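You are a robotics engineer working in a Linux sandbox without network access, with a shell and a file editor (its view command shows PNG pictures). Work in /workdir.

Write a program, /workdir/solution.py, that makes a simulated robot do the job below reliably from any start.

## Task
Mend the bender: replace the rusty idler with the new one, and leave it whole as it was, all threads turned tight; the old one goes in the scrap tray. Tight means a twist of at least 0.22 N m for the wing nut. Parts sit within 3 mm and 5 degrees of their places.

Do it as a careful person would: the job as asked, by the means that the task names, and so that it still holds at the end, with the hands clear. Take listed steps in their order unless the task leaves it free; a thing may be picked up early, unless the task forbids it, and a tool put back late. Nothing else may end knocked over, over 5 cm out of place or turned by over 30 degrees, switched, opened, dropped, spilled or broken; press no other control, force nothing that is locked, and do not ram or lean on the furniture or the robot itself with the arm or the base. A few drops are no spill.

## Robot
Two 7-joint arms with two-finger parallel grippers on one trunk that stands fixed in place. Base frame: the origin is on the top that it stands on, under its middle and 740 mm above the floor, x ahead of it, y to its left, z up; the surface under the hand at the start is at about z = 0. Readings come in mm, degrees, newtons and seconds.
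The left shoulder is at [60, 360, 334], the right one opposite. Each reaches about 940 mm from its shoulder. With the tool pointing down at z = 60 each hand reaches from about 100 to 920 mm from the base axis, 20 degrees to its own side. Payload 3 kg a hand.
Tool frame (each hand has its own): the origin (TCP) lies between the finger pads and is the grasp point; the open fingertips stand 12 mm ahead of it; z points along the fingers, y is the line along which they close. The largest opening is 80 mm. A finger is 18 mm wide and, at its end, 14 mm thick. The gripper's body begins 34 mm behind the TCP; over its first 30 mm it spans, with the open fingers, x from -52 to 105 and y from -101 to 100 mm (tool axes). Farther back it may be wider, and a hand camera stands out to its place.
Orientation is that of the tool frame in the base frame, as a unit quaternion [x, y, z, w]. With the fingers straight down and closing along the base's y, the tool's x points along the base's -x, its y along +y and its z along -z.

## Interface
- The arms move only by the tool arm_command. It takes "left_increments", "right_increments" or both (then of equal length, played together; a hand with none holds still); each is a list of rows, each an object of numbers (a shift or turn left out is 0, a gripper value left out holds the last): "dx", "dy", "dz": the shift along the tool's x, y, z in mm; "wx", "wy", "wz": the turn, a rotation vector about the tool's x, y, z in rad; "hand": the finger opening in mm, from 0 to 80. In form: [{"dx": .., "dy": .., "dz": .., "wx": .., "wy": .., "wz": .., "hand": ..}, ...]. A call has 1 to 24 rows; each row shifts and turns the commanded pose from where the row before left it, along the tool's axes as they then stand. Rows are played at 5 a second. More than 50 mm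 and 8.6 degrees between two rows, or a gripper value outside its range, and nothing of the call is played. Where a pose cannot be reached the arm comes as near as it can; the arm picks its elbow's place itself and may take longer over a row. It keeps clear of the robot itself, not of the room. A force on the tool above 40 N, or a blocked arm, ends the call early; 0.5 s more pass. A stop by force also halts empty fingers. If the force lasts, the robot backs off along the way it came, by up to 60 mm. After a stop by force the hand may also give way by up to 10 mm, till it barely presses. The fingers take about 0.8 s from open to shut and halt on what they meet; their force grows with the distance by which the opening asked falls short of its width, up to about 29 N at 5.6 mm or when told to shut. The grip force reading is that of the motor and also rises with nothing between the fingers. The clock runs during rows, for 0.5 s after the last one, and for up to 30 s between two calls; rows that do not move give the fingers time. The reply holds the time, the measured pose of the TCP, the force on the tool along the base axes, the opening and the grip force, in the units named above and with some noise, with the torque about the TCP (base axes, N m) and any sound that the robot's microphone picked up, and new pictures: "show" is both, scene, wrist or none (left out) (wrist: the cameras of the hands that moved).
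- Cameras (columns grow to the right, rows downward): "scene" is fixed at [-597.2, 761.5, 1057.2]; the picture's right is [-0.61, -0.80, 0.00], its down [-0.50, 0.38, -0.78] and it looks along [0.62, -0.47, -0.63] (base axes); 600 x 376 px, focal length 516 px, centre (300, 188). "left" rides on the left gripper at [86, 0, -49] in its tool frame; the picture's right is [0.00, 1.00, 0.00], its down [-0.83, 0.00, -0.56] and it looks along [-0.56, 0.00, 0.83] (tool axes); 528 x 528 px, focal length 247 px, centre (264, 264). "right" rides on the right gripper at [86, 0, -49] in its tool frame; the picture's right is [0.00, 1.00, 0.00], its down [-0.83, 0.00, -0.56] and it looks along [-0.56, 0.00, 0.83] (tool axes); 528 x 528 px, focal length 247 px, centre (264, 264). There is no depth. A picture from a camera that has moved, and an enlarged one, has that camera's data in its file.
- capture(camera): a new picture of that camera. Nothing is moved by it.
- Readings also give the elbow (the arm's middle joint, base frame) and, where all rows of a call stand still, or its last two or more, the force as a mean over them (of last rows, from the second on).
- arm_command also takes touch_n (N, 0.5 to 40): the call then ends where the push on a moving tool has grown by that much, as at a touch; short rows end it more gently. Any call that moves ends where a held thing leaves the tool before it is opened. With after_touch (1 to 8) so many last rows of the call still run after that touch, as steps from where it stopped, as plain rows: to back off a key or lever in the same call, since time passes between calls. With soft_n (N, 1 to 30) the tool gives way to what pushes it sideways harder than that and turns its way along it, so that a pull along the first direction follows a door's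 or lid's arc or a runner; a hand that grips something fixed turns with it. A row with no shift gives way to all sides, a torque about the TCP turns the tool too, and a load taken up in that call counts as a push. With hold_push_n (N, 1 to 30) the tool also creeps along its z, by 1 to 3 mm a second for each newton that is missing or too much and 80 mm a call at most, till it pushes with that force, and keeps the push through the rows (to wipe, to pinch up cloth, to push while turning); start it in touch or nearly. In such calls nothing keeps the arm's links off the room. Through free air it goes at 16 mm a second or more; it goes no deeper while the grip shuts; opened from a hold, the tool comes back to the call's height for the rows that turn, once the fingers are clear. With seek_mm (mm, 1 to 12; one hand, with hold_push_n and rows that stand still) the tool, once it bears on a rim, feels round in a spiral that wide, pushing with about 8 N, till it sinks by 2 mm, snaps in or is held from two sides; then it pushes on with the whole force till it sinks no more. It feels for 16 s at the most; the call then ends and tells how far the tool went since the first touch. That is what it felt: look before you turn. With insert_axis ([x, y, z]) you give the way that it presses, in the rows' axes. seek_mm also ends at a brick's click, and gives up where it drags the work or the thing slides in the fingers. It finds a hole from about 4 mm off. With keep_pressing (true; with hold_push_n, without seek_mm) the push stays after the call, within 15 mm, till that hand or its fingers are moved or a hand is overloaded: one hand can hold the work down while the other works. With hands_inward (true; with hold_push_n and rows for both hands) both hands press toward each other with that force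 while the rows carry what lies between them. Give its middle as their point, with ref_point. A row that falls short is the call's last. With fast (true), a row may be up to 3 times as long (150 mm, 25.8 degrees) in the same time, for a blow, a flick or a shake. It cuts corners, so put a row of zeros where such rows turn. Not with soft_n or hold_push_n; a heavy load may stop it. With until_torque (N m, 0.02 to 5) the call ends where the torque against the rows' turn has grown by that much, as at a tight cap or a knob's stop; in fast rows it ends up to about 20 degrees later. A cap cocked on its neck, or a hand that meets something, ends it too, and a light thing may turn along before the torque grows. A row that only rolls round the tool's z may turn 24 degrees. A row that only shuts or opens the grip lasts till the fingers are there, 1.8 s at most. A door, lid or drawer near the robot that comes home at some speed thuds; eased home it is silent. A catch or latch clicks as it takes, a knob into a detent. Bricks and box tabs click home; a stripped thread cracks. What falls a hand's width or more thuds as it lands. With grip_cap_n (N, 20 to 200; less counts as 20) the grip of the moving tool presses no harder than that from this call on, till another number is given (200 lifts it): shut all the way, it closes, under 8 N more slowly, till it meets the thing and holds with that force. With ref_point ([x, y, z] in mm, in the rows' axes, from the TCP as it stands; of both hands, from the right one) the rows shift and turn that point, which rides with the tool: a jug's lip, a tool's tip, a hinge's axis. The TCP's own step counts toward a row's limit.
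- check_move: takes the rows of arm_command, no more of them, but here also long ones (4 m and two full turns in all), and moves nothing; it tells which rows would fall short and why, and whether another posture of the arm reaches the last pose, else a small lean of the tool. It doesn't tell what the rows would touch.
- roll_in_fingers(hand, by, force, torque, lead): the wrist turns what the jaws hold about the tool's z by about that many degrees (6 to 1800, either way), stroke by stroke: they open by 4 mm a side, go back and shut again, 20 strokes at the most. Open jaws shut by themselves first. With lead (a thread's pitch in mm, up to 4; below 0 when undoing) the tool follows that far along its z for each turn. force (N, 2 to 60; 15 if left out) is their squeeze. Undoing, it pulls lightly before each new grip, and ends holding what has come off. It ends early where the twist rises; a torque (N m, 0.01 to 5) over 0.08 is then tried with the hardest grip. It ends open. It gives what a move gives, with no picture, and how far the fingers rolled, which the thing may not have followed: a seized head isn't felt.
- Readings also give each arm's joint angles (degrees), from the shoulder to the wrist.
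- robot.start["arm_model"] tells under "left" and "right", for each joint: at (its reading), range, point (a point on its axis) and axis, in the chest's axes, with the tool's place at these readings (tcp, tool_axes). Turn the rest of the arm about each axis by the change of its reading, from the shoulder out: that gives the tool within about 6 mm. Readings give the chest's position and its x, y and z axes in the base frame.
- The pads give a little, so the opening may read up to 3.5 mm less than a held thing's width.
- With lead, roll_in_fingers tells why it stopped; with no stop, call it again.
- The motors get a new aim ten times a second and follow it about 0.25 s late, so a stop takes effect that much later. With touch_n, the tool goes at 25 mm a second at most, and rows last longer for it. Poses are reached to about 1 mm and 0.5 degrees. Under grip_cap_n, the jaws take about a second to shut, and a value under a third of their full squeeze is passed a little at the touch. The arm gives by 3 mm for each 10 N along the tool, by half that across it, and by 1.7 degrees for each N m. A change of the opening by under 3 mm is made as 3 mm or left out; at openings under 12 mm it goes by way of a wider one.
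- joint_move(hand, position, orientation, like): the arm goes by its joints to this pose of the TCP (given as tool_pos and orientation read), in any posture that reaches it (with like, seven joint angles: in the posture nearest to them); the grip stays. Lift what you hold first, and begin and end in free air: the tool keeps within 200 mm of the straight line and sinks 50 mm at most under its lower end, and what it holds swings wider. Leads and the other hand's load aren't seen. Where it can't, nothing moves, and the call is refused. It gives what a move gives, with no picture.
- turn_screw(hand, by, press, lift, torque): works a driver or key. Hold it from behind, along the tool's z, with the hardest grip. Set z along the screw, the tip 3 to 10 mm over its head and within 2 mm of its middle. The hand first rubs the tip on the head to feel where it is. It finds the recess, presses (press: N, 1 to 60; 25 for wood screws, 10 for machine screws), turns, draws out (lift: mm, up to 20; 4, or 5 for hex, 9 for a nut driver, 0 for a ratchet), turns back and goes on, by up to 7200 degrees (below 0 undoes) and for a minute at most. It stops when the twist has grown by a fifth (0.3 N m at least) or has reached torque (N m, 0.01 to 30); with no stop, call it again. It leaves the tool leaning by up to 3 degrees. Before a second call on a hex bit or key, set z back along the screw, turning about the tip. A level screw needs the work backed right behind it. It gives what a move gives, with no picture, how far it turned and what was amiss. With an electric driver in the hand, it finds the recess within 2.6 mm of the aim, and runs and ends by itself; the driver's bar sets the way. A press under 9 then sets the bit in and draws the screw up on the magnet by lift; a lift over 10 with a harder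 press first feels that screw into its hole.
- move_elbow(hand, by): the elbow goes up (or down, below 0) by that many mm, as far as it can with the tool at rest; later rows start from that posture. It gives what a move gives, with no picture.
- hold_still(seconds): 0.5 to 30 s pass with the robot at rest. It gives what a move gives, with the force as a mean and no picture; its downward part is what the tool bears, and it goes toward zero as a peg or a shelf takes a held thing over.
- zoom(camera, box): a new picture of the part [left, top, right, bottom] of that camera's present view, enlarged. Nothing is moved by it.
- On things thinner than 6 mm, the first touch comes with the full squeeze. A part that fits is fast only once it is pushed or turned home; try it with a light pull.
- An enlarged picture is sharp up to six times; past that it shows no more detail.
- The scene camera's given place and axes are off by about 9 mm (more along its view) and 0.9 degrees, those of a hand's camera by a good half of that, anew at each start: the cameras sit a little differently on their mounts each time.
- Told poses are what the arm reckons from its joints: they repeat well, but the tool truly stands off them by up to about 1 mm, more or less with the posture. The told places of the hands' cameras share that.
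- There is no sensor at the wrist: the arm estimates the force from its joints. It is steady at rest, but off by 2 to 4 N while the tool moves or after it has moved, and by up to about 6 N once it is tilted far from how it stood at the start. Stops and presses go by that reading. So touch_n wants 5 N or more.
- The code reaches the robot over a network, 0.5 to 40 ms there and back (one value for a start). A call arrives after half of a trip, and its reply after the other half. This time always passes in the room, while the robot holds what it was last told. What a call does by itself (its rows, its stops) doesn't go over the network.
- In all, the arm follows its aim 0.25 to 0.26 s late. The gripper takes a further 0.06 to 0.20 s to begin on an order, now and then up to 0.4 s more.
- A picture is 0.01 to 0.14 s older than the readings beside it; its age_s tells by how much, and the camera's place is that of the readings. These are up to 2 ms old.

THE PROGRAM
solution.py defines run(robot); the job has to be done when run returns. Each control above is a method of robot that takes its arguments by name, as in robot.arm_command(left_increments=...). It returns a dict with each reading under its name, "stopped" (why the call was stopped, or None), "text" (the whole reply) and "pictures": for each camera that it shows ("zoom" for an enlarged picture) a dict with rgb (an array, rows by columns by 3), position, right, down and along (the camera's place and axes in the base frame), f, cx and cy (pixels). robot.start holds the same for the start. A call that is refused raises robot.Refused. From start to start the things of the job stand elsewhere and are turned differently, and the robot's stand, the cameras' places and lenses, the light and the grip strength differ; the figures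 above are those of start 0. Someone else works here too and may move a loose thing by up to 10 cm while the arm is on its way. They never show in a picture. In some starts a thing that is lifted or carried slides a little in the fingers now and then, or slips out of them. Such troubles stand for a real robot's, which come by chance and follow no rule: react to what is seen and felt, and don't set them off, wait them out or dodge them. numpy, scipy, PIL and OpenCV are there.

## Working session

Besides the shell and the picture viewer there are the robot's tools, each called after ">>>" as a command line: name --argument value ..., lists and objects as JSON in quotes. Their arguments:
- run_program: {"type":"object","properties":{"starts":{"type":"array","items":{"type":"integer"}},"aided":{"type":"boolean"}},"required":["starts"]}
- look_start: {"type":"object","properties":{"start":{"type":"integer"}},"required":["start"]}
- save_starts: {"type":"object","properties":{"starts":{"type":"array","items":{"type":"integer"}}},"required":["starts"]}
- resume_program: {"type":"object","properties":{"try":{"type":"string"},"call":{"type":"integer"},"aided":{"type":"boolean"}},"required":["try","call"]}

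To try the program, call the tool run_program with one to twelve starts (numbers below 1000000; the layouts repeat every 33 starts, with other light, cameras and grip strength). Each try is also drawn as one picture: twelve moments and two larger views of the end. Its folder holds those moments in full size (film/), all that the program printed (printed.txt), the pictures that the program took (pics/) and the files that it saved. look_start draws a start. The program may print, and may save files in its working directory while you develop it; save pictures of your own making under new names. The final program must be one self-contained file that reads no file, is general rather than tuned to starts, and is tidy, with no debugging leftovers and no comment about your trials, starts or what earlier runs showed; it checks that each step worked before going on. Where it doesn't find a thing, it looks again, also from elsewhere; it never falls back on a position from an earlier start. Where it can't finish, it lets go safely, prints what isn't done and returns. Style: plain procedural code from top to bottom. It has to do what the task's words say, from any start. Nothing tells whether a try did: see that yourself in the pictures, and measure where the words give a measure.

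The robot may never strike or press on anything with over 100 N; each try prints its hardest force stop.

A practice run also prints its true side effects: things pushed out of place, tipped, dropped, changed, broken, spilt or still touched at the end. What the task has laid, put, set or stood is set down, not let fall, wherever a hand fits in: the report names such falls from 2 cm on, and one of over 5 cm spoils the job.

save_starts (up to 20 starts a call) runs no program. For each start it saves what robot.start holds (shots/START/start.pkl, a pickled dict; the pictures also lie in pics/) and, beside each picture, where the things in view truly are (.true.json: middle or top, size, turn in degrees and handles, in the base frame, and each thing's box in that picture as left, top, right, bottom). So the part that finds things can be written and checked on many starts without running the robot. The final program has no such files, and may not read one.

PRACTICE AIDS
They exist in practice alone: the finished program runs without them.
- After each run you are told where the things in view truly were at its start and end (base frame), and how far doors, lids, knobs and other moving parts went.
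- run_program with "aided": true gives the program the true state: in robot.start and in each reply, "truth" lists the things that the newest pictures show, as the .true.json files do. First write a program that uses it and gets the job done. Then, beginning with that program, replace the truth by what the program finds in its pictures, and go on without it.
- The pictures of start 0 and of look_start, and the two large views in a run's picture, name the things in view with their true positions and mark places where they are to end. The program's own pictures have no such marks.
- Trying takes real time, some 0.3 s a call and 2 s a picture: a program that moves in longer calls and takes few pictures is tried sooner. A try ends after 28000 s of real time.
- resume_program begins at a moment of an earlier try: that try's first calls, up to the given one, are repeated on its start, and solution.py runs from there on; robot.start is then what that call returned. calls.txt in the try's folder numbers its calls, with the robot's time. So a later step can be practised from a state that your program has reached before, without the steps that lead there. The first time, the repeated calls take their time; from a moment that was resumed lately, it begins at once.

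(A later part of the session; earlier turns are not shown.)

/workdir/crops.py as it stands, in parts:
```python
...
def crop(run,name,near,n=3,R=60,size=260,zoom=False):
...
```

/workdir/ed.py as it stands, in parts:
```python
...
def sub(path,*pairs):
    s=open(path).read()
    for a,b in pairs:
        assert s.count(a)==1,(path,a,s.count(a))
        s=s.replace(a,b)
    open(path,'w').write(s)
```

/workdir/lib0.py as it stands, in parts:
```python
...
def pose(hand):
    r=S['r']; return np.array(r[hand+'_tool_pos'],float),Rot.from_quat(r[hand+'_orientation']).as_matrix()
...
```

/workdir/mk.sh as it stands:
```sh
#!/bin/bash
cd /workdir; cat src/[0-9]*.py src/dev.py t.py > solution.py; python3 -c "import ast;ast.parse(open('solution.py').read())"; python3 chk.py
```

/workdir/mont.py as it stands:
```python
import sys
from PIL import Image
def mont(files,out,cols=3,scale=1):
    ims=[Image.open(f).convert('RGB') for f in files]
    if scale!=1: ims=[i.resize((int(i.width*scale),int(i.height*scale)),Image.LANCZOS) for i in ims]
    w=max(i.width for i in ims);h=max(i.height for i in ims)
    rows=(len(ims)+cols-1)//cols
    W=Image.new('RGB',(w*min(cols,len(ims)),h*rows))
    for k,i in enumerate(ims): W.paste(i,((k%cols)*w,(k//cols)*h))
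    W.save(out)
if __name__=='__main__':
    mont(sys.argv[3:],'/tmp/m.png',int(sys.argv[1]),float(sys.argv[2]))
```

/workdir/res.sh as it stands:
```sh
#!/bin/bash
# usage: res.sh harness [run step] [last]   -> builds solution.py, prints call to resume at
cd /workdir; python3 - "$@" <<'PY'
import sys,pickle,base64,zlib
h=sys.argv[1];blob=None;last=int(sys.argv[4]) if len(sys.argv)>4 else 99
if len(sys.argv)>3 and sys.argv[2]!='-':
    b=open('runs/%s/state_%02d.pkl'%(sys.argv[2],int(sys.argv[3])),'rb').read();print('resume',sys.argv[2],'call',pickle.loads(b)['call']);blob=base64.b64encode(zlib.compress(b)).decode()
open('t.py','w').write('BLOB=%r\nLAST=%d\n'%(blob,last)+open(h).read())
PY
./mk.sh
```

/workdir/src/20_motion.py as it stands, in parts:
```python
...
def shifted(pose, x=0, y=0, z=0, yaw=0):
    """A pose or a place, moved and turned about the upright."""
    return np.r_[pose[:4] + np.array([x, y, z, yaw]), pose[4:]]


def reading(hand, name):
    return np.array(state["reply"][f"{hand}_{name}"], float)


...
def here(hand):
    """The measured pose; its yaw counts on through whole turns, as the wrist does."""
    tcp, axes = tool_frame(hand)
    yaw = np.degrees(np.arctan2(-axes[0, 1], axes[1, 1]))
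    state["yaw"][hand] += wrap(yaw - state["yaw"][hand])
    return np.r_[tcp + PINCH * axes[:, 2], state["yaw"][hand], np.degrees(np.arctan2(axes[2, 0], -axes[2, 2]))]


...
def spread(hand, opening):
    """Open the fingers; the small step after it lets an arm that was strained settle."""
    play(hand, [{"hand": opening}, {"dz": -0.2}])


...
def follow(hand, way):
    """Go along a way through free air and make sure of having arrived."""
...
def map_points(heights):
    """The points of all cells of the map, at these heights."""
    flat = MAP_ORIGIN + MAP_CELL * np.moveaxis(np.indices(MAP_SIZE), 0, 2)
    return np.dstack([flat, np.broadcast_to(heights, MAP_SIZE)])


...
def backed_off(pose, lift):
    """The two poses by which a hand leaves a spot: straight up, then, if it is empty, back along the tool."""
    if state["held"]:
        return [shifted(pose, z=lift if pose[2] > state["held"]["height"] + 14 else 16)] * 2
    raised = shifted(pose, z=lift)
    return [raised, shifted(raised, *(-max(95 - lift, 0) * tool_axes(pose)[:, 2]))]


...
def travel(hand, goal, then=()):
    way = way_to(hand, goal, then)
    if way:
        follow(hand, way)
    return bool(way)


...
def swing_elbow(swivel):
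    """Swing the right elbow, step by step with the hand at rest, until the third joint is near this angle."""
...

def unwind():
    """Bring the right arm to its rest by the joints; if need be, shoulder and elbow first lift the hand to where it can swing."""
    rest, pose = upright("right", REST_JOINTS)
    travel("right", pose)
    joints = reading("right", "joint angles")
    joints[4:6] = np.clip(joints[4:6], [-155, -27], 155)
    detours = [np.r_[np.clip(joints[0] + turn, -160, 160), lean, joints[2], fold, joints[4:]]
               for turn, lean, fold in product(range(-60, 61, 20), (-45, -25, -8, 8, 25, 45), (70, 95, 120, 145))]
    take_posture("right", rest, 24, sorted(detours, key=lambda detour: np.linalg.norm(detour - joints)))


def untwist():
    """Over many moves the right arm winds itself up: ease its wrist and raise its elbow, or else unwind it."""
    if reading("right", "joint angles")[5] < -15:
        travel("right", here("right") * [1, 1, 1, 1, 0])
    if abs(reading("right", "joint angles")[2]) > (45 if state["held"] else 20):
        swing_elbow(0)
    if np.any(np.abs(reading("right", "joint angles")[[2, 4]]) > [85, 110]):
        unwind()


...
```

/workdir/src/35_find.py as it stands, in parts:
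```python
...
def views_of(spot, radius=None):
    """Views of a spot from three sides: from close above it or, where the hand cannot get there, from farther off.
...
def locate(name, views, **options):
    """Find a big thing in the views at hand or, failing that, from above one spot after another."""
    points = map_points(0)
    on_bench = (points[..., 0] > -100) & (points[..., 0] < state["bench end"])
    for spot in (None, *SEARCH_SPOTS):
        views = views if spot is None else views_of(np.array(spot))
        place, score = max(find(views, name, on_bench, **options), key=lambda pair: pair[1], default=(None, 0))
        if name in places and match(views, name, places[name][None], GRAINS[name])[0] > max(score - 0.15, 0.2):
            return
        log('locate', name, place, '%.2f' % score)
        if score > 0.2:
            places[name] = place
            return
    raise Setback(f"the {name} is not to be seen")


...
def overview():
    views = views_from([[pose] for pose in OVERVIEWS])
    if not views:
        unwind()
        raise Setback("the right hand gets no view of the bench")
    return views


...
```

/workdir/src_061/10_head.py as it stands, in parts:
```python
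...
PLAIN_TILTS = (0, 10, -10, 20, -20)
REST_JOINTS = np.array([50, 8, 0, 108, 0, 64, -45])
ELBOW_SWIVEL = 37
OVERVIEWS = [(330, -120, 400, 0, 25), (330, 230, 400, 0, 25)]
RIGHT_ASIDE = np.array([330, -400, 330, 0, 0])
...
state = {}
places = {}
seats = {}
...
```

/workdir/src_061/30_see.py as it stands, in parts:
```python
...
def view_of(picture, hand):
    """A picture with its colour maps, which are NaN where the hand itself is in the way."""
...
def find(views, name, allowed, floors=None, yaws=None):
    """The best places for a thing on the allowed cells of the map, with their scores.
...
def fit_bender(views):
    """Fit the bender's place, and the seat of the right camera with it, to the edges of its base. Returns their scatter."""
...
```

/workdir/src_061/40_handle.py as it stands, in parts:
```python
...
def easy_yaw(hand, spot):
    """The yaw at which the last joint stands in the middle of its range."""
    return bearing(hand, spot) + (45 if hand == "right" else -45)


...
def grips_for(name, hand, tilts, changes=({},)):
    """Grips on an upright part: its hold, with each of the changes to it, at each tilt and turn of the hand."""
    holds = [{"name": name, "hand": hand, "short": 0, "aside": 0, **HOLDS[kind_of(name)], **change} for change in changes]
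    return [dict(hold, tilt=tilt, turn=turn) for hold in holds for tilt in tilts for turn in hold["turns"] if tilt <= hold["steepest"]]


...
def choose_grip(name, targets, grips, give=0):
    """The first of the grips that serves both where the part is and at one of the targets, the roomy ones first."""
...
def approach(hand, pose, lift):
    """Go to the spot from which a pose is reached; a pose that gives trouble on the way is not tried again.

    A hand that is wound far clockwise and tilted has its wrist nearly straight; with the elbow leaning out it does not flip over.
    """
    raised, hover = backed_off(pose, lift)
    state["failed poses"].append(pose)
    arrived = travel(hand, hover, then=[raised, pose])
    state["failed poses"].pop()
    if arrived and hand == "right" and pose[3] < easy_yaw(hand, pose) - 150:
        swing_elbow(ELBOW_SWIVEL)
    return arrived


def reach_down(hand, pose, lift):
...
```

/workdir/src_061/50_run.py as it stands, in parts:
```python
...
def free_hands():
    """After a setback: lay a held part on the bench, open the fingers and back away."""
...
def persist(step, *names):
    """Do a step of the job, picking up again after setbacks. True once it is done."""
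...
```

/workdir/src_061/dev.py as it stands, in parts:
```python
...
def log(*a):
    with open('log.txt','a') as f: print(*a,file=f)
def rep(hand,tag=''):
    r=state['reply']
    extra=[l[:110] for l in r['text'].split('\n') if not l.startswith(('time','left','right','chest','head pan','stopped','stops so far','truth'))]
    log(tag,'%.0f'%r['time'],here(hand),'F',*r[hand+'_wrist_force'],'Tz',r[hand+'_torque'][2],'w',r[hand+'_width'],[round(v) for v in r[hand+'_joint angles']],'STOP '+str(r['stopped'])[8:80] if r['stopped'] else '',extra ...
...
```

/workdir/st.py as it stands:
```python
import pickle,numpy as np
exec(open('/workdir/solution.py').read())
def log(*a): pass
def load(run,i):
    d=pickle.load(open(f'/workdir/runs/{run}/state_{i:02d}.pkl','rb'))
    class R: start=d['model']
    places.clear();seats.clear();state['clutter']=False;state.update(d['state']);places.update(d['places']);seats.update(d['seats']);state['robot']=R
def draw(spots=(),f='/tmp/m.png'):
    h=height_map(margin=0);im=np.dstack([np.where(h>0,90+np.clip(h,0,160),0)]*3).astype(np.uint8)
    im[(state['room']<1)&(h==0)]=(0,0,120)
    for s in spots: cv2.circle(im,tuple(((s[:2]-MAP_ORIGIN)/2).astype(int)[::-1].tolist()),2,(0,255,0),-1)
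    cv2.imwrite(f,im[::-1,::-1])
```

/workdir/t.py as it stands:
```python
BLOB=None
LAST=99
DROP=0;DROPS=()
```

```bash
cd /workdir; grep -H "locate leaflet" runs/04[7-9]_*/log.txt runs/05*/log.txt runs/060*/log.txt | sed -E 's/runs\///; s/\/log.txt:locate leaflet//; s/ +/ /g; s/0\. 0\. \]/]/' | awk -F' ' '{c[$1]++; s[$1]=s[$1]" | "$0} END{for(k in s) if(c[k]>1) print s[k]}' | cut -c1-260 | head -20; echo; grep -h "locate leaflet" runs/04[7-9]_*/log.txt runs/05*/log.txt | awk '{print $NF}' | sort -n | tr '\n' ' '; cat runs/061_start282/pics/$(ls runs/061_start282/pics | head -1); ls runs/061_start282/pics | grep -v json | tr '\n' ' '
```

```text
 | 059_start271 [407.9 339. 0. -5.1 ] 0.81 | 059_start271 [401.1 337.6 0. -4.4 ] 0.87
 | 057_start269 [407.3 408.3 0. -3.8 ] 0.91 | 057_start269 [411. 412.4 0. -3.2 ] 0.86
 | 048_start231 [430.6 365.7 0. 5.1 ] 0.78 | 048_start231 [429.7 367.7 0. 6. ] 0.88
 | 056_start269 [408.1 408.4 0. -4. ] 0.91 | 056_start269 [410.4 411.8 0. -3.5 ] 0.89
 | 052_start243 [333.4 467.7 0. -19. ] 0.71 | 052_start243 [330.1 468.5 0. -19. ] 0.67
 | 052_start234 [423.3 383.8 0. 2.4 ] 0.87 | 052_start234 [422.2 375.8 0. 1.7 ] 0.81
 | 050_start259 [431.4 399.7 0. 4.1 ] 0.79 | 050_start259 [428. 398.1 0. 4.4 ] 0.91
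 | 049_start233 [391.2 174.1 0. 0.1 ] 0.83 | 049_start233 [390.4 168.5 0. 0.3 ] 0.89 | 049_start233 [405.2 175.7 0. 5. ] 0.90
 | 047_start240 [407.1 224.4 0. 13.4 ] 0.71 | 047_start240 [403.3 226.2 0. 13. ] 0.84
 | 054_start264 [433.6 374.6 0. 5.9 ] 0.93 | 054_start264 [429.1 368.2 0. 6.1 ] 0.87
 | 052_start244 [403.9 234.3 0. -1.6 ] 0.90 | 052_start244 [403.8 226.9 0. -1.5 ] 0.84
 | 052_start235 [458.1 358. 0. 2.5 ] 0.80 | 052_start235 [461.7 359.6 0. 2.2 ] 0.85
 | 049_start243 [333.1 467.9 0. -19. ] 0.70 | 049_start243 [330.3 469. 0. -18.8 ] 0.67
 | 048_start233 [391.8 174.1 0. -0. ] 0.82 | 048_start233 [389.9 169. 0. 0.1 ] 0.89
 | 047_start241 [377.9 403.3 0. 12.6 ] 0.88 | 047_start241 [379.5 405.7 0. 13.3 ] 0.84
 | 052_start263 [447.6 393. 0. 0.6 ] 0.80 | 052_start263 [442.1 387.7 0. 1.1 ] 0.88
 | 052_start245 [446. 343.3 0. -3.4 ] 0.84 | 052_start245 [451.3 341.9 0. -3.3 ] 0.86
 | 051_start240 [406.2 232.3 0. 13.3 ] 0.72 | 051_start240 [403.5 225. 0. 12.9 ] 0.86
 | 051_start231 [430.6 365.7 0. 5.2 ] 0.78 | 051_start231 [429.4 368.2 0. 6. ] 0.87
 | 049_start226 [429.5 396.1 0. 4.4 ] 0.86 | 049_start226 [430.5 400.1 0. 4.4 ] 0.89

0.61 0.61 0.65 0.65 0.67 0.67 0.67 0.67 0.67 0.68 0.69 0.69 0.69 0.70 0.70 0.70 0.71 0.71 0.71 0.72 0.72 0.73 0.73 0.73 0.73 0.73 0.74 0.74 0.74 0.74 0.74 0.74 0.75 0.75 0.77 0.77 0.77 0.78 0.78 0.78 0.78 0.79 0.79 0.79 0.79 0.80 0.80 0.80 0.80 0.80 0.80 0.80 0.81 0.81 0.81 0.81 0.82 0.82 0.82 0.82 0.83 0.83 0.83 0.83 0.84 0.84 0.84 0.84 0.84 0.84 0.84 0.84 0.84 0.85 0.85 0.85 0.85 0.85 0.85 0.85 0.86 0.86 0.86 0.86 0.86 0.86 0.86 0.86 0.86 0.86 0.86 0.87 0.87 0.87 0.87 0.87 0.87 0.87 0.87 0.87 0.87 0.87 0.87 0.87 0.87 0.87 0.87 0.87 0.88 0.88 0.88 0.88 0.88 0.88 0.88 0.88 0.88 0.89 0.89 0.89 0.89 0.89 0.89 0.89 0.89 0.90 0.90 0.90 0.90 0.90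 0.90 0.90 0.90 0.91 0.91 0.91 0.91 0.91 0.91 0.91 0.91 0.91 0.91 0.91 0.92 0.92 0.93 0.93 0.93 0.94 {"position": [359.9, 501.8, 359.5], "right": [-0.0002, 1.0, 0.0001], "down": [0.8282, 0.0001, 0.5605], "along": [0.5605, 0.0002, -0.8282], "f": 247.4, "cx": 264.0, "cy": 264.0, "age_s": 0.038}000_left.png 000_right.png 000_scene.png 008_right.png 011_right.png 041_right.png 069_right.png 096_right.png 126_right.png 127_zoom.png 131_right.png 132_zoom.png 135_right.png 136_zoom.png 649_right.png 650_zoom.png 666_right.png 669_right.png 675_right.png 678_right.png 681_right.png 685_right.png 686_zoom.png 689_right.png 690_zoom.png 693_right.png 694_zoom.png 704_right.png 705_zoom.png 
```

```bash
cd /workdir; python3 mont.py 2 1 runs/063_start282/pics/760_right.png runs/063_start282/pics/764_right.png
```

```text
(no output)
```

View /tmp/m.png

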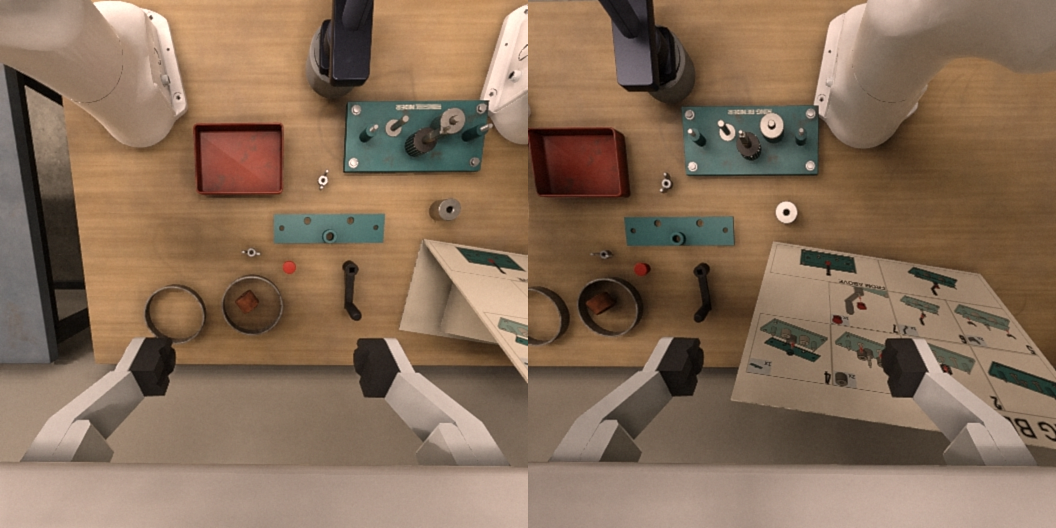

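```bash
cd /workdir; cat > /tmp/a.py <<'E'
exec(open('/workdir/st.py').read())
import json,glob
from PIL import Image
np.set_printoptions(precision=1,suppress=True,linewidth=200)
def pic(f):
    d=json.load(open(f[:-3]+'json'));d={k:np.array(v) if isinstance(v,list) else v for k,v in d.items()};d['rgb']=np.array(Image.open(f).convert('RGB'));return d
def view(f):
    p=pic(f);C=np.array([p['right'],p['down'],p['along']]).T;T=np.array([[0,1,0],[-.829,0,-.559],[-.559,0,.829]]).T
    A=C@np.linalg.inv(T);tcp=p['position']-A@[86,0,-49]
    state['reply']={'right_tool_pos':tcp,'right_orientation':Rotation.from_matrix(A).as_quat(),'right_width':80}
    return view_of(p,'right')
load('052_start249',5);print('borrowed',state['wood'])
def test(fs,tag):
    vs=[view(f) for f in fs];pts=map_points(0);ob=(pts[...,0]>-100)&(pts[...,0]<600)
    out=[]
    for n,y in (('leaflet',(-70,70)),('tray',(-90,90)),('bender',(-90,90))):
        f=sorted(find(vs,n,ob,yaws=y),key=lambda p:-p[1]);b=f[0];o=[x for x in f if np.linalg.norm(x[0][:2]-b[0][:2])>60]
        out.append(f"{n} {b[0][[0,1,3]]} {b[1]:.2f} next {o[0][1] if o else 0:.2f}")
    print(tag,(state['wood']['right']*100).round(),' | '.join(out))
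for s in range(282,294):
    state['wood']={};state['mount']['right']=np.zeros(6)
    fs=[f for f in sorted(glob.glob(f'runs/061_start{s}/pics/*_right.png')) if '/000_' not in f]
    test(fs[:2],s)
    if s==282: test(['runs/063_start282/pics/760_right.png','runs/063_start282/pics/764_right.png'],'later')
E
python3 /tmp/a.py; for n in tray bender; do grep -h "locate $n" runs/04[7-9]_*/log.txt runs/05*/log.txt | awk '{print $NF}' | sort -n | sed -n '1,6p;$p' | tr '\n' ' '; echo; done
```

```text
borrowed {'right': array([ 0.1, -0.2,  4.6], dtype=float32)}
282 [ 26. -32. 466.] leaflet [436.1 384.6  -9. ] 0.80 next 0.40 | tray [ 162.  -166.3   -1.4] 0.43 next 0.00 | bender [120.3 152.5   0.7] 0.31 next 0.13
later [ 26. -32. 466.] leaflet [436.  384.3  -9.1] 0.76 next 0.40 | tray [ 163.9 -167.1   -0.3] 0.44 next 0.00 | bender [120.4 153.1   0.2] 0.37 next 0.09
283 [ 14. -28. 466.] leaflet [428.1 248.7   1.4] 0.81 next 0.51 | tray [ 150.6 -170.6    0.1] 0.52 next 0.00 | bender [107.4 148.2   0.4] 0.42 next 0.19
284 [ 14. -26. 492.] leaflet [421.7 275.4 -20.2] 0.78 next 0.50 | tray [ 206.9 -325.6    0.4] 0.53 next 0.00 | bender [163.6  -4.9   0.3] 0.33 next 0.15
285 [ 16. -29. 464.] leaflet [478.  346.1  -6. ] 0.71 next 0.48 | tray [ 207.7 -219.7   -0.1] 0.58 next 0.00 | bender [165.1 100.7  -0.1] 0.46 next 0.00
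286 [ 13. -29. 460.] leaflet [344.9 462.8 -10.2] 0.70 next 0.48 | tray [ 159.5 -174.6    0.2] 0.54 next 0.00 | bender [115.8 144.9   0.1] 0.43 next 0.19
287 [ 14. -28. 464.] leaflet [459.2 295.   16.3] 0.84 next 0.40 | tray [ 208.6 -322.2    0.3] 0.56 next 0.00 | bender [166.3   0.    0.3] 0.48 next 0.00
288 [ 19. -32. 475.] leaflet [424.5 276.7   7.7] 0.82 next 0.41 | tray [ 209.6 -322.    -0.1] 0.55 next 0.00 | bender [167.7   0.6  -0.3] 0.41 next 0.18
289 [ 13. -22. 483.] leaflet [433.9 399.8   3.4] 0.86 next 0.39 | tray [ 159.7 -168.     0.5] 0.50 next 0.00 | bender [116.3 149.7   0.2] 0.43 next 0.18
290 [ 15. -26. 484.] leaflet [484.8 302.6  -3.4] 0.89 next 0.47 | tray [ 205.6 -218.5   -0. ] 0.62 next 0.00 | bender [163.5 100.   -0.1] 0.37 next 0.00
291 [ 15. -28. 498.] leaflet [469.5 378.7   0.6] 0.93 next 0.41 | tray [ 164.7 -171.1   -0.2] 0.49 next 0.00 | bender [122.6 146.7   0.1] 0.39 next 0.15
292 [ 13. -26. 462.] leaflet [434.9 403.6   4.3] 0.82 next 0.41 | tray [ 164.5 -163.4    0.1] 0.52 next 0.00 | bender [121.4 156.1   0.4] 0.48 next 0.21
293 [ 17. -31. 477.] leaflet [499.2 127.7  -3.8] 0.68 next 0.55 | tray [ 207.  -328.8   -0.3] 0.55 next 0.00 | bender [165.1  -4.7  -0.4] 0.41 next 0.19
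0.45 0.45 0.45 0.45 0.45 0.46 0.66 
0.29 0.31 0.32 0.32 0.33 0.33 0.50 
```

```bash
cd /workdir; cat > /tmp/e.py <<'E'
from ed import sub
sub('src/35_find.py',('''    """Find a big thing in the views at hand or, failing that, from above one spot after another."""
    points = map_points(0)
    on_bench = (points[..., 0] > -100) & (points[..., 0] < state["bench end"])
''','''    """Find a big thing in the views at hand or, failing that, from above one spot after another. It does not move far."""
    points = map_points(0)
    allowed = (points[..., 0] > -100) & (points[..., 0] < state["bench end"])
    if name in places:
        allowed &= np.linalg.norm(points - places[name][:3], axis=2) < 150
'''),('find(views, name, on_bench, **options)','find(views, name, allowed, **options)'))
E
PYTHONPATH=. python3 /tmp/e.py; cat > calls.sh <<'E'
awk '{if($4!=p){if(p!="")print s" "t" "p" x"n; s=$1;t=$2;p=$4;n=0};n++}END{print s" "t" "p" x"n}' runs/$1/calls.txt | awk -v a=$2 -v b=$3 '$2>a && $2<b{printf "%d:%s%s ",$2,$3,$4}' | sed 's/arm_commandx/A/g; s/check_movex/c/g; s/joint_movex/J/g; s/capturex/P/g; s/zoomx/Z/g; s/hold_stillx/H/g'; echo
E
chmod +x calls.sh; ./calls.sh 061_start292 0 3000 | tr ' ' '\n' | grep -E ":c[0-9]{2,}" | tr '\n' ' '
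```

```text
21:c25 25:c25 30:c25 49:c13 67:c13 802:c51 832:c25 836:c25 872:c13 885:c760 968:c25 972:c25 1008:c13 1020:c773 1102:c25 1107:c25 1141:c13 1155:c217 
```

View /workdir/runs/061_start292/film.png

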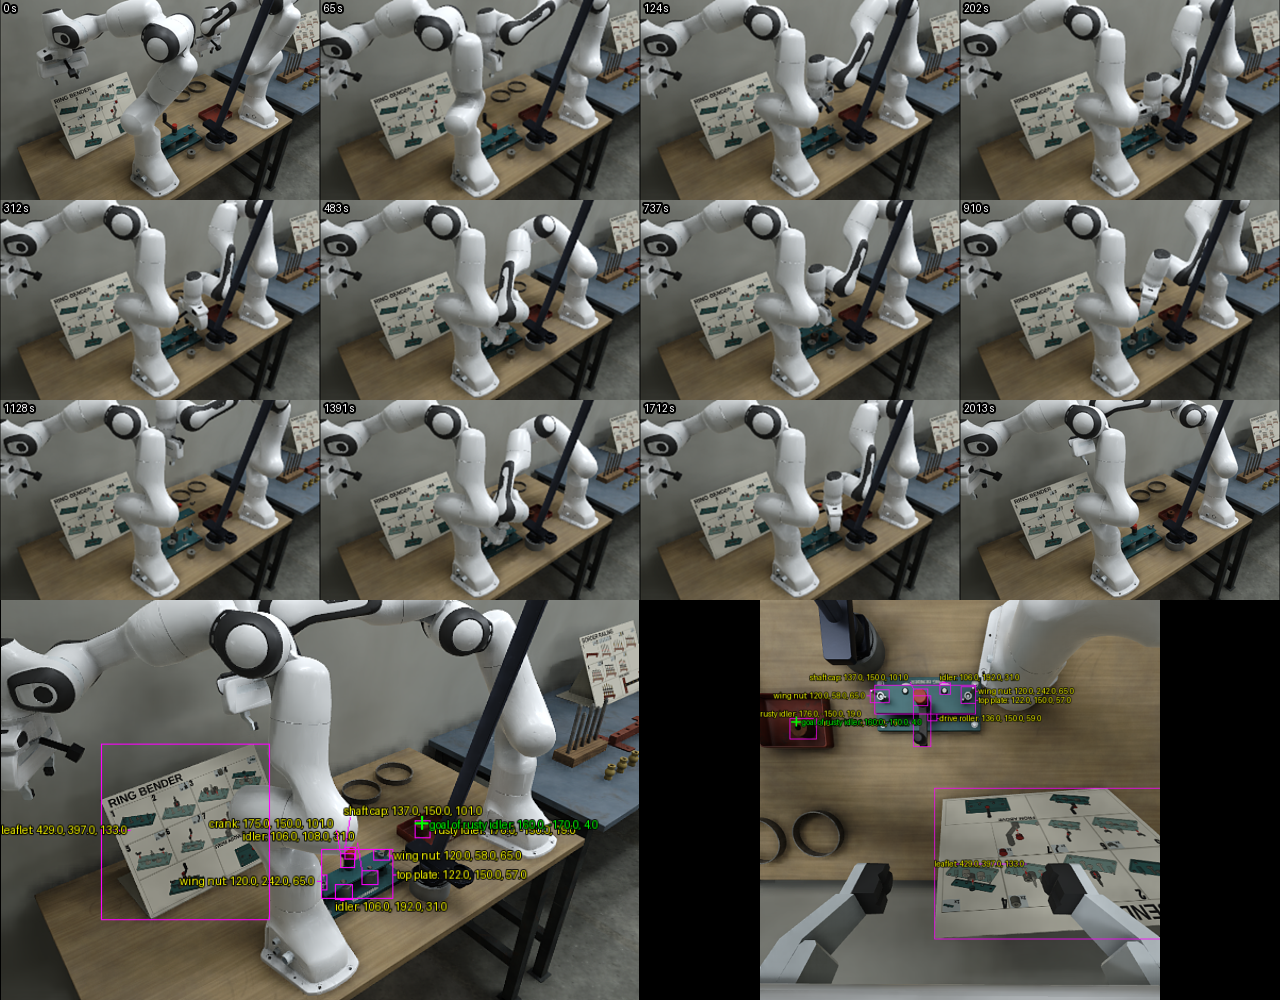

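View /workdir/runs/061_start286/film.png

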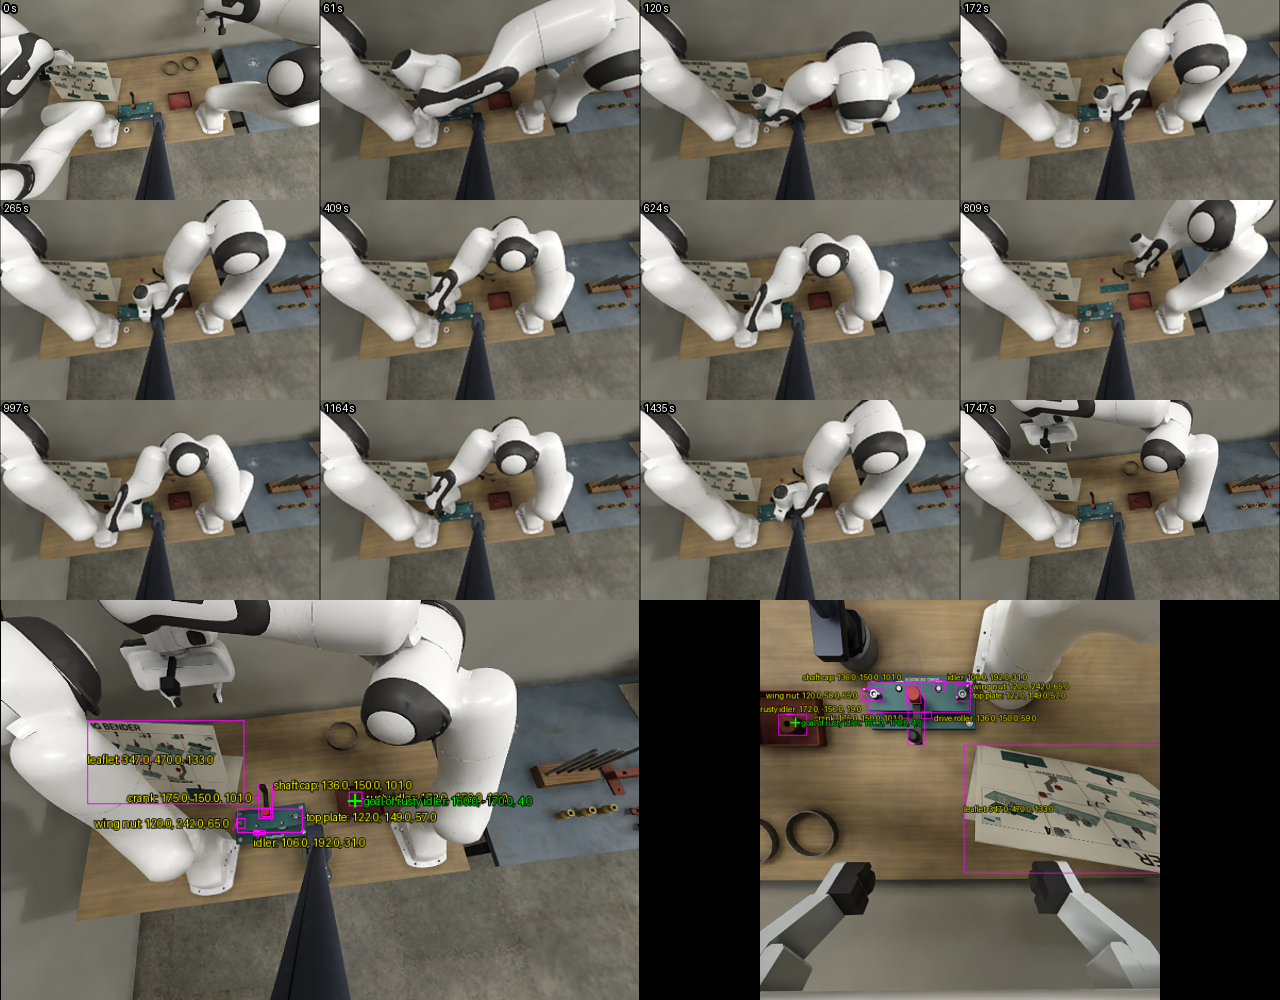

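```bash
cd /workdir; ./calls.sh 061_start292 785 1200; for r in 049_start226 050_start259 044_start226; do echo $r; grep -A8 "== done 5" runs/$r/log.txt | grep -v " chk " | cut -c1-150 | sed -E 's/ +/ /g'; grep -v " chk " runs/$r/log.txt | grep -A6 "== done 5" | cut -c1-150 | sed -E 's/ +/ /g'; done; ls runs/061_start286/pics | tail -14 | grep png | tr '\n' ' '; ls runs/061_start292/pics | grep png | tr '\n' ' '
```

```text
790:c1 794:A7 802:P1 802:c51 810:A2 811:P1 811:Z1 812:A4 815:c1 820:A3 825:P1 825:c1 828:A1 828:P1 832:c25 836:A1 836:P1 836:c25 841:A1 841:P1 842:J2 843:c1 848:A2 850:P1 854:c7 859:A2 864:P1 864:Z1 864:c7 869:A2 872:P1 872:Z1 872:c13 878:A2 879:P1 879:Z1 885:c760 929:A2 934:c1 939:A4 947:P1 948:J1 948:c1 953:A1 953:c1 956:A1 956:P1 962:J6 968:c25 972:A1 972:P1 972:c25 977:A1 977:P1 978:J2 979:c1 984:A2 986:P1 989:c7 995:A2 999:P1 999:Z1 1000:c7 1005:A2 1007:P1 1007:Z1 1008:c13 1013:A2 1014:P1 1015:Z1 1020:c773 1066:A2 1071:c1 1077:A3 1080:P1 1081:J2 1083:c1 1087:A1 1087:c1 1091:A1 1091:P1 1096:J6 1102:c25 1106:A1 1107:P1 1107:c25 1111:A1 1111:P1 1112:J1 1112:c1 1117:A2 1119:P1 1123:c7 1128:A2 1133:P1 1133:Z1 1133:c7 1138:A2 1141:P1 1141:Z1 1141:c13 1147:A2 1148:P1 1148:Z1 1155:c217 1170:A2 1171:P1 1171:Z1 1172:A7 1180:c2 1185:A11 
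049_start226
== done 5 put the rusty idler in the scrap tray cpu 13.0 t 1451.4
 swing 1453 [ 187.1 -141.9 110.7 31.3 19.7] F 0.3 2.1 -0.3 Tz -0.01 w 60.0 [60, -13, -5, 170, 10, 42, 16] 
== done 5 put the rusty idler in the scrap tray cpu 13.0 t 1451.4
 swing 1453 [ 187.1 -141.9 110.7 31.3 19.7] F 0.3 2.1 -0.3 Tz -0.01 w 60.0 [60, -13, -5, 170, 10, 42, 16] 
grip right [ 10.3 150.1 15. 38.6 10. ] [60, 15, 0, 0]
look new idler [ 10.3 150.1 0. 0. 0. 0. ] [-1.8 -0.2 0. 0. 0. 0. ] 0.77
SETBACK the right hand did not get through: out of reach
 1464 [ 8.2 150.1 69. 38.9 10.2] F -0.2 2.9 -0.1 Tz 0.03 w 60.0 [64, 26, 28, 130, -7, 33, 58] 
posture refused [ 77.1 22.8 16.4 130.3 4.1 32.6 50.2] it found no way there; nothing moved
050_start259
== done 5 put the rusty idler in the scrap tray cpu 3.4 t 811.9
== done 5 put the rusty idler in the scrap tray cpu 3.4 t 811.9
grip right [ 9.1 149.2 15. 38.7 10. ] [60, 15, 0, 0]
look new idler [ 9.1 149.2 0. 7.5 0. 0. ] [-1.6 -0.3 0. 0. 0. 0. ] 0.75
took new idler 827 [ 7.3 148.8 15.3 38.7 10.3] F 0.0 1.9 0.0 Tz 0.0 w 39.6 [43, 46, 46, 126, -44, 36, 82] 
 lifted 830 [ 7.7 149.4 31.1 38.7 10.3] F -1.0 0.6 -3.2 Tz -0.06 w 39.6 [41, 44, 48, 126, -42, 37, 81] 
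posture refused [ 50.1 36.1 39.7 127.9 -29.1 31.5 73.3] it found no way there; nothing moved
slide idler gap 40.4 845 [104.3 108.3 71.4 255.6 10.4] F 1.7 0.6 0.8 Tz -0.05 w 39.6 [5, 51, 70, 141, -88, 44, -114] 
044_start226
669_right.png 693_right.png 694_zoom.png 718_right.png 719_zoom.png 742_right.png 743_zoom.png 000_left.png 000_right.png 000_scene.png 008_right.png 012_right.png 043_right.png 070_right.png 098_right.png 118_right.png 119_zoom.png 130_right.png 131_zoom.png 148_right.png 149_zoom.png 1600_right.png 1606_right.png 1640_right.png 1667_right.png 1673_right.png 1683_right.png 1684_zoom.png 1694_right.png 1695_zoom.png 1712_right.png 1713_zoom.png 2496_right.png 2503_right.png 2536_right.png 2563_right.png 2568_right.png 2579_right.png 2580_zoom.png 2590_right.png 2591_zoom.png 2607_right.png 2608_zoom.png 2828_right.png 2829_zoom.png 2857_right.png 2858_zoom.png 2880_right.png 2881_zoom.png 3154_right.png 3155_zoom.png 3309_right.png 3310_zoom.png 3343_right.png 3349_right.png 3354_right.png 3362_right.png 3363_zoom.png 3386_right.png 3389_right.png 642_right.png 643_zoom.png 659_right.png 713_right.png 714_zoom.png 726_right.png 729_right.png 756_right.png 783_right.png 789_right.png 800_right.png 801_zoom.png 811_right.png 812_zoom.png 828_right.png 829_zoom.png 
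```

```bash
cd /workdir; awk '$2>800 && $2<803' runs/061_start292/calls.txt | head -3; cat > t_mast.py <<'E'
DROP=0;DROPS=()
def hook(i):
    if i!=6: return
    state['reply']=state['robot'].start;state['wood']={};state['mount']['right']=np.zeros(6)
    state['held']=None;state['yaw']['right']=easy_yaw('right',reading('right','tool_pos'))
    rep('right','at resume');rep('left');start=here('right')
    views=overview();log('scatter',fit_bender(views+views_of(places['bender'])),state['mount']['right'],places['bender'])
    for k,(dx,dy) in enumerate(((0,0),(-2,-2),(1,1),(-2,2))):
        untwist();travel('right',start);places['new idler']=np.array([10.+dx,149+dy,0,0,0,0]);state['failed poses'].clear();state['astray'].clear()
        log('== try',k)
        try:
            untwist()
            g=choose_grip('new idler',[seats['new idler']],grips_for('new idler','right',PLAIN_TILTS));log('grip',g and g['pose'])
            if g:
                approach('right',g['pose'],g['lift']);rep('right','hover');spread('right',60);reach_down('right',g['pose'],g['lift']);rep('right','DOWN')
                follow('right',backed_off(here('right'),55))
        except Setback as e: log('SETBACK',e);rep('right');free_hands()
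    raise KeyError('end of test')
E
./res.sh t_mast.py 050_start259 6; python3 mont.py 3 0.8 $(ls runs/061_start286/pics/*_right.png | sort -V | tail -5 | head -3)
```

```text
607 800.4 s arm_command
608 801.7 s arm_command
609 802.5 s arm_command
resume 050_start259 call 586
```

View /tmp/m.png

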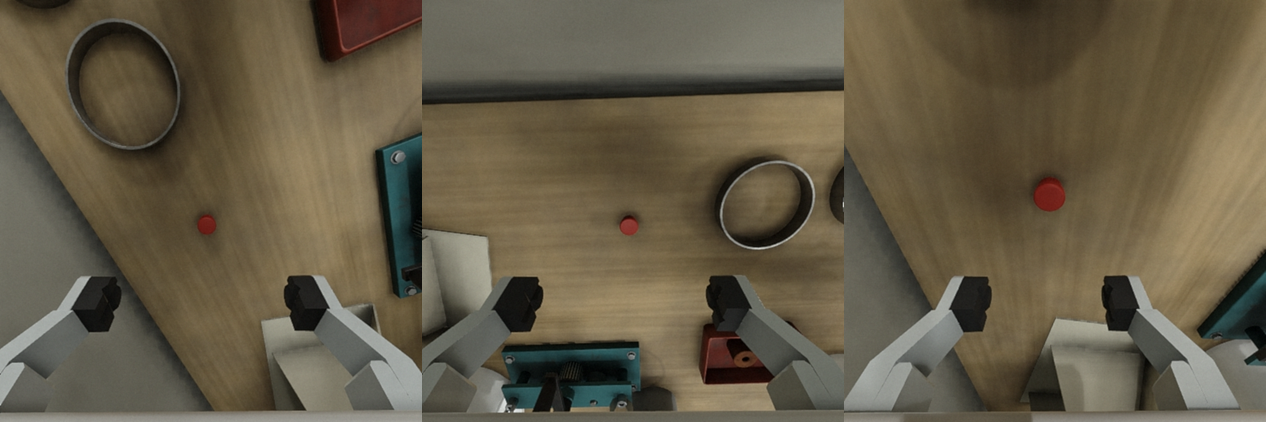

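```bash
cd /workdir; F=$(ls runs/061_start286/pics/*_right.png | sort -V | tail -14 | head -5); echo $F; python3 - $F <<'E'
import sys,json,numpy as np
from PIL import Image
ims=[]
for f in sys.argv[1:]:
    d=json.load(open(f[:-3]+'json'));l=np.array([d['right'],d['down'],d['along']])@(np.array([106,130,35])-d['position']);p=l[:2]/l[2]*d['f']+[d['cx'],d['cy']]
    r=110*d['f']/l[2];ims.append(Image.open(f).crop((p[0]-r,p[1]-r,p[0]+r,p[1]+r)).resize((300,300),Image.BICUBIC))
m=Image.new('RGB',(300*len(ims),300));[m.paste(i,(300*k,0)) for k,i in enumerate(ims)];m.save('/tmp/m.png')
E
```

```text
runs/061_start286/pics/1217_right.png runs/061_start286/pics/1220_right.png runs/061_start286/pics/1229_right.png runs/061_start286/pics/1242_right.png runs/061_start286/pics/1245_right.png
```

View /tmp/m.png

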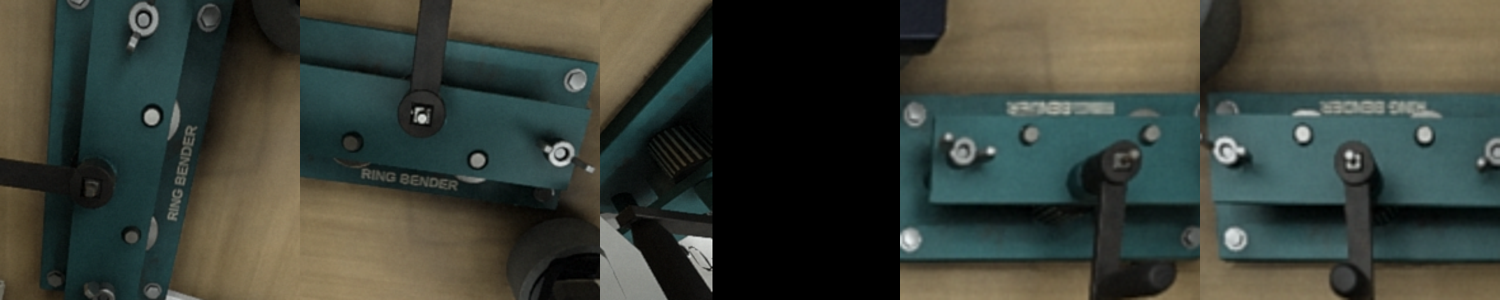

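>>> resume_program --try "061_start292" --call 609 --aided true

```text
start 292: the program ran to its end; ended at 965 s after 2118 calls; force stops 0; side effects: none; picture: runs/064_start292/film.png
truly, at the start (base frame, mm): idler middle [106.0, 192.0, 31.0], turned -90.0 degrees; idler middle [10.0, 149.0, 15.0], turned -163.0 degrees; top plate middle [122.0, 150.0, 57.0], turned -90.0 degrees; crank middle [175.0, 150.0, 100.0], turned 0.0 degrees; wing nut middle [120.0, 242.0, 65.0], turned -90.0 degrees; wing nut middle [120.0, 58.0, 65.0], turned -90.0 degrees; shaft cap middle [137.0, 150.0, 102.0], turned -90.0 degrees; rusty idler middle [106.0, 108.0, 31.0], turned -90.0 degrees; scrap tray top [160.0, -170.0, 4.0], turned -90.0 degrees; rolled hoop middle [460.0, -310.0, 10.0], turned -90.0 degrees; rolled hoop middle [440.0, -150.0, 10.0], turned -90.0 degrees; leaflet middle [429.0, 397.0, 133.0], turned -86.0 degrees; scrap tray middle [160.0, -170.0, 15.0], turned -90.0 degrees
truly, at the end (base frame, mm): idler middle [106.0, 192.0, 31.0], turned -90.0 degrees; idler middle [10.0, 149.0, 15.0], turned -163.0 degrees; drive roller middle [136.0, 150.0, 59.0], turned -90.0 degrees; top plate middle [286.0, 0.0, 10.0], turned -90.0 degrees; scrap tray middle [160.0, -170.0, 15.0], turned -90.0 degrees; leaflet middle [429.0, 397.0, 133.0], turned -86.0 degrees
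CRASH KeyError('end of test')
```

```bash
cd /workdir; sed -E 's/  +/ /g; s/\[ /[/g' runs/064_start292/log.txt | grep -v " chk " | cut -c1-170 | head -50; grep " chk " runs/064_start292/log.txt | tail -400 | sed -E 's/.*chk (\[[^]]*\]).*\(row [0-9]+: ([^;]*);.*/\1 \2/; s/  +/ /g' | sort | uniq -c | sort -k1nr | head -30
```

```text
at resume 802 [187.2 -142.2 112.1 31.2 19.8] F -0.2 1.2 -0.8 Tz 0.12 w 59.7 [68, -14, -13, 170, 7, 42, 18] 
 802 [455.6 718.4 354.9 51.4 0.2] F -1.3 -1.9 0.5 Tz 0.04 w 79.9 [59, 15, -106, 118, 15, 67, -2] 
scatter 0.2430195864450024 [-2.3 2.1 1.3 0.8 -0.5 0.2] [120.1 150.2 0. -0.2 0. 0. ]
 swing 827 [98.6 147.4 195.5 188.9 14.8] F 0.6 1.2 1.0 Tz 0.03 w 79.7 [57, 5, 32, 135, -26, 42, -80] 
posture refused [72.7 3.8 16.1 135.6 -24.4 40.9 -81.5] it found no way there; nothing moved
== try 0
 swing 838 [187.6 -142.2 111.7 31.2 19.6] F -0.6 1.1 -1.1 Tz 0.11 w 79.7 [-60, 45, 97, 167, -48, 57, 58] 
posture refused [-56.7 57.5 91.3 165.3 -59.3 66. 65.9] it found no way there; nothing moved
 stage 843.2 [-0.6 45. 92.3 95. -50.6 82.5 -13.2] [-0.2 -1.9 -1.2 0.2 1.9 -1.3 -0.9]
 stage 844.4 [-0.6 45. 92.3 95. -33.7 76.3 -23.8] [0. -1.4 -0.9 0.1 1.5 -0.6 -0.7]
 stage 845.5 [-0.6 45. 92.3 95. -16.9 70.2 -34.4] [-0.2 -1.6 -0.8 0.2 1.6 -0.5 -1. ]
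posture refused [-0.6 45. 92.3 95. -0. 64. -45. ] it found no way there; nothing moved
 stage 845.5 [-0.6 45. 92.3 95. -0. 64. -45. ] [-0.2 -1.6 -0.8 0.2 -15.3 5.7 9.6]
 stage 846.9 [12. 35.8 69.2 98.2 -0. 64. -45. ] [0.4 -0.6 -0.6 0. 0.8 0.1 -0.4]
 stage 848.3 [24.7 26.5 46.1 101.5 -0. 64. -45. ] [0. 0.1 -0.1 0. 0.4 0.1 -0.1]
 stage 849.7 [37.4 17.2 23.1 104.8 -0. 64. -45. ] [-0.6 -0.1 0.6 0.3 -0.3 -0.3 0. ]
 stage 851.0 [50. 8. 0. 108. -0. 64. -45.] [-2.4 0.1 2.3 -0.2 -0.1 0.3 0. ]
posture 851 [443. 95.2 327.8 94.9 -0.1] F 0.2 0.3 -1.0 Tz -0.02 w 79.7 [48, 8, 2, 108, 0, 64, -45] 
grip [10. 149. 15. 38.6 10. ]
hover 860 [15.1 152.9 109.8 38.7 10.2] F 0.1 0.2 -0.5 Tz 0.0 w 79.7 [75, 18, 18, 130, 4, 39, 50] 
DOWN 866 [10.2 149.4 15.6 38.4 10. ] F -0.7 1.1 0.2 Tz 0.14 w 59.7 [75, 32, 18, 129, -3, 27, 54] 
SETBACK the right hand did not get through: out of reach
 867 [10.1 149. 28.2 38.4 9.9] F -0.6 1.9 -0.7 Tz -0.01 w 59.7 [74, 30, 18, 129, -2, 28, 54] 
== try 1
grip None
== try 2
grip None
== try 3
grip None
Traceback (most recent call last):
 File "solution.py", line 1933, in run
 try: run0(robot)
 ~~~~^^^^^^^
 File "solution.py", line 1947, in run0
 if 'hook' in globals(): hook(i)
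 ~~~~^^^
 File "solution.py", line 1971, in hook
 raise KeyError('end of test')
KeyError: 'end of test'

     12 [ 8. 151. 15. 155.8 20. ] the arm would meet the robot's body
     12 [ 8. 151. 15. 158.8 20. ] the arm would meet the robot's body
     10 [ 8. 151. 15. 44.8 -10. ] the arm would meet the robot's body
      9 [ 8. 151. 15. 35.8 10. ] the arm would meet the robot's body
      9 [ 8. 151. 15. 38.8 -10. ] the arm would meet the robot's body
      9 [ 8. 151. 15. 38.8 10. ] the arm would meet the robot's body
      9 [ 8. 151. 15. 41.8 -10. ] the arm would meet the robot's body
      9 [ 8. 151. 15. 47.8 -10. ] the arm would meet the robot's body
      9 [ 8. 151. 15. 50.8 -10. ] the arm would meet the robot's body
      9 [ 8. 151. 15. 53.8 -10. ] the arm would meet the robot's body
      9 [ 8. 151. 15. 77.8 10. ] the arm would meet the robot's body
      9 [ 8. 151. 15. 80.8 10. ] the arm would meet the robot's body
      9 [ 8. 151. 15. 83.8 10. ] the arm would meet the robot's body
      9 [ 8. 151. 15. 86.8 10. ] the arm would meet the robot's body
      9 [ 8. 151. 15. 89.8 10. ] the arm would meet the robot's body
      6  chk [ 8. 151. 15. 155.8 20. ] row 1, 2, 3, 4, 5, 6, 7, 8, 9, 10, 11, 12, 13, 14, 15, 16, 17 (row 1: the arm wou
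      6  chk [ 8. 151. 15. 158.8 20. ] row 1, 2, 3, 4, 5, 6, 7, 8, 9, 10, 11, 12, 13, 14, 15, 16, 17, 18 (row 1: the arm
      6 [ 8. 151. 15. 134.8 10. ] the arm would meet the robot's body
      6 [ 8. 151. 15. 137.8 10. ] the arm would meet the robot's body
      6 [ 8. 151. 15. 140.8 10. ] the arm would meet the robot's body
      6 [ 8. 151. 15. 149.8 20. ] the arm would meet the robot's body
      6 [ 8. 151. 15. 152.8 20. ] the arm would meet the robot's body
      6 [ 8. 151. 15. 161.8 20. ] the arm would meet the robot's body
      6 [ 8. 151. 15. 164.8 20. ] the arm would meet the robot's body
      6 [ 8. 151. 15. 56.8 -10. ] the arm would meet the robot's body
      5 [ 8. 151. 15. 143.8 10. ] the arm would meet the robot's body
      4 [ 8. 151. 15. 152.8 10. ] the arm would meet the robot's body
      3  chk [ 8. 151. 15. 131.8 0. ] row 1, 2, 3, 4, 5, 6, 7, 8, 9, 10, 11 (row 1: the arm would meet the robot's body
      3  chk [ 8. 151. 15. 131.8 0. ] row 1, 2, 3, 4, 5, 6, 7, 8, 9, 10, 11, 12, 13, 14, 15 (row 1: the arm would meet 
      3  chk [ 8. 151. 15. 134.8 -10. ] row 1, 2, 3, 4, 5, 6, 7, 8, 9, 10, 11 (row 1: the arm would meet the robot's body
```

```bash
cd /workdir; cat > /tmp/e.py <<'E'
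from ed import sub
sub('src/10_head.py',('ELBOW_SWIVEL = 37\n','WOUND_SWIVEL, MAST_SWIVEL = 37, 46\n'))
sub('src/20_motion.py',('''def unwind():
''','''def behind_mast(pose):
    """Whether the right forearm passes the mast closely, so that the elbow has to lean out."""
    return pose[0] < 70 and pose[1] > 0


def unwind():
'''),('''    if abs(reading("right", "joint angles")[2]) > (45 if state["held"] else 20):
        swing_elbow(0)
''','''    swivel = MAST_SWIVEL * behind_mast(here("right"))
    if abs(reading("right", "joint angles")[2] - swivel) > (45 if state["held"] else 20):
        swing_elbow(swivel)
'''))
sub('src/40_handle.py',('''    if arrived and hand == "right" and pose[3] < easy_yaw(hand, pose) - 150:
        swing_elbow(ELBOW_SWIVEL)
''','''    if arrived and hand == "right" and (behind_mast(pose) or pose[3] < easy_yaw(hand, pose) - 150):
        swing_elbow(MAST_SWIVEL if behind_mast(pose) else WOUND_SWIVEL)
'''))
sub('t_mast.py',("views=overview();log('scatter',fit_bender(views+views_of(places['bender'])),state['mount']['right'],places['bender'])","state['mount']['right']=np.array([-2.3,2.1,1.3,0.8,-0.5,0.2]);overview()"),
 ("untwist();travel('right',start);","untwist();overview() if k%2 else travel('right',shifted(start,60,40,60));"),
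 ("                follow('right',backed_off(here('right'),55))\n","                follow('right',backed_off(here('right'),55));rep('right','UP')\n"),
 ("    raise KeyError","    places['new idler']=np.array([10.,149,0,0,0,0]);log(persist(fit,'new idler'));overview()\n    raise KeyError"))
E
PYTHONPATH=. python3 /tmp/e.py; ./res.sh t_mast.py 050_start259 6
```

```text
resume 050_start259 call 586
```

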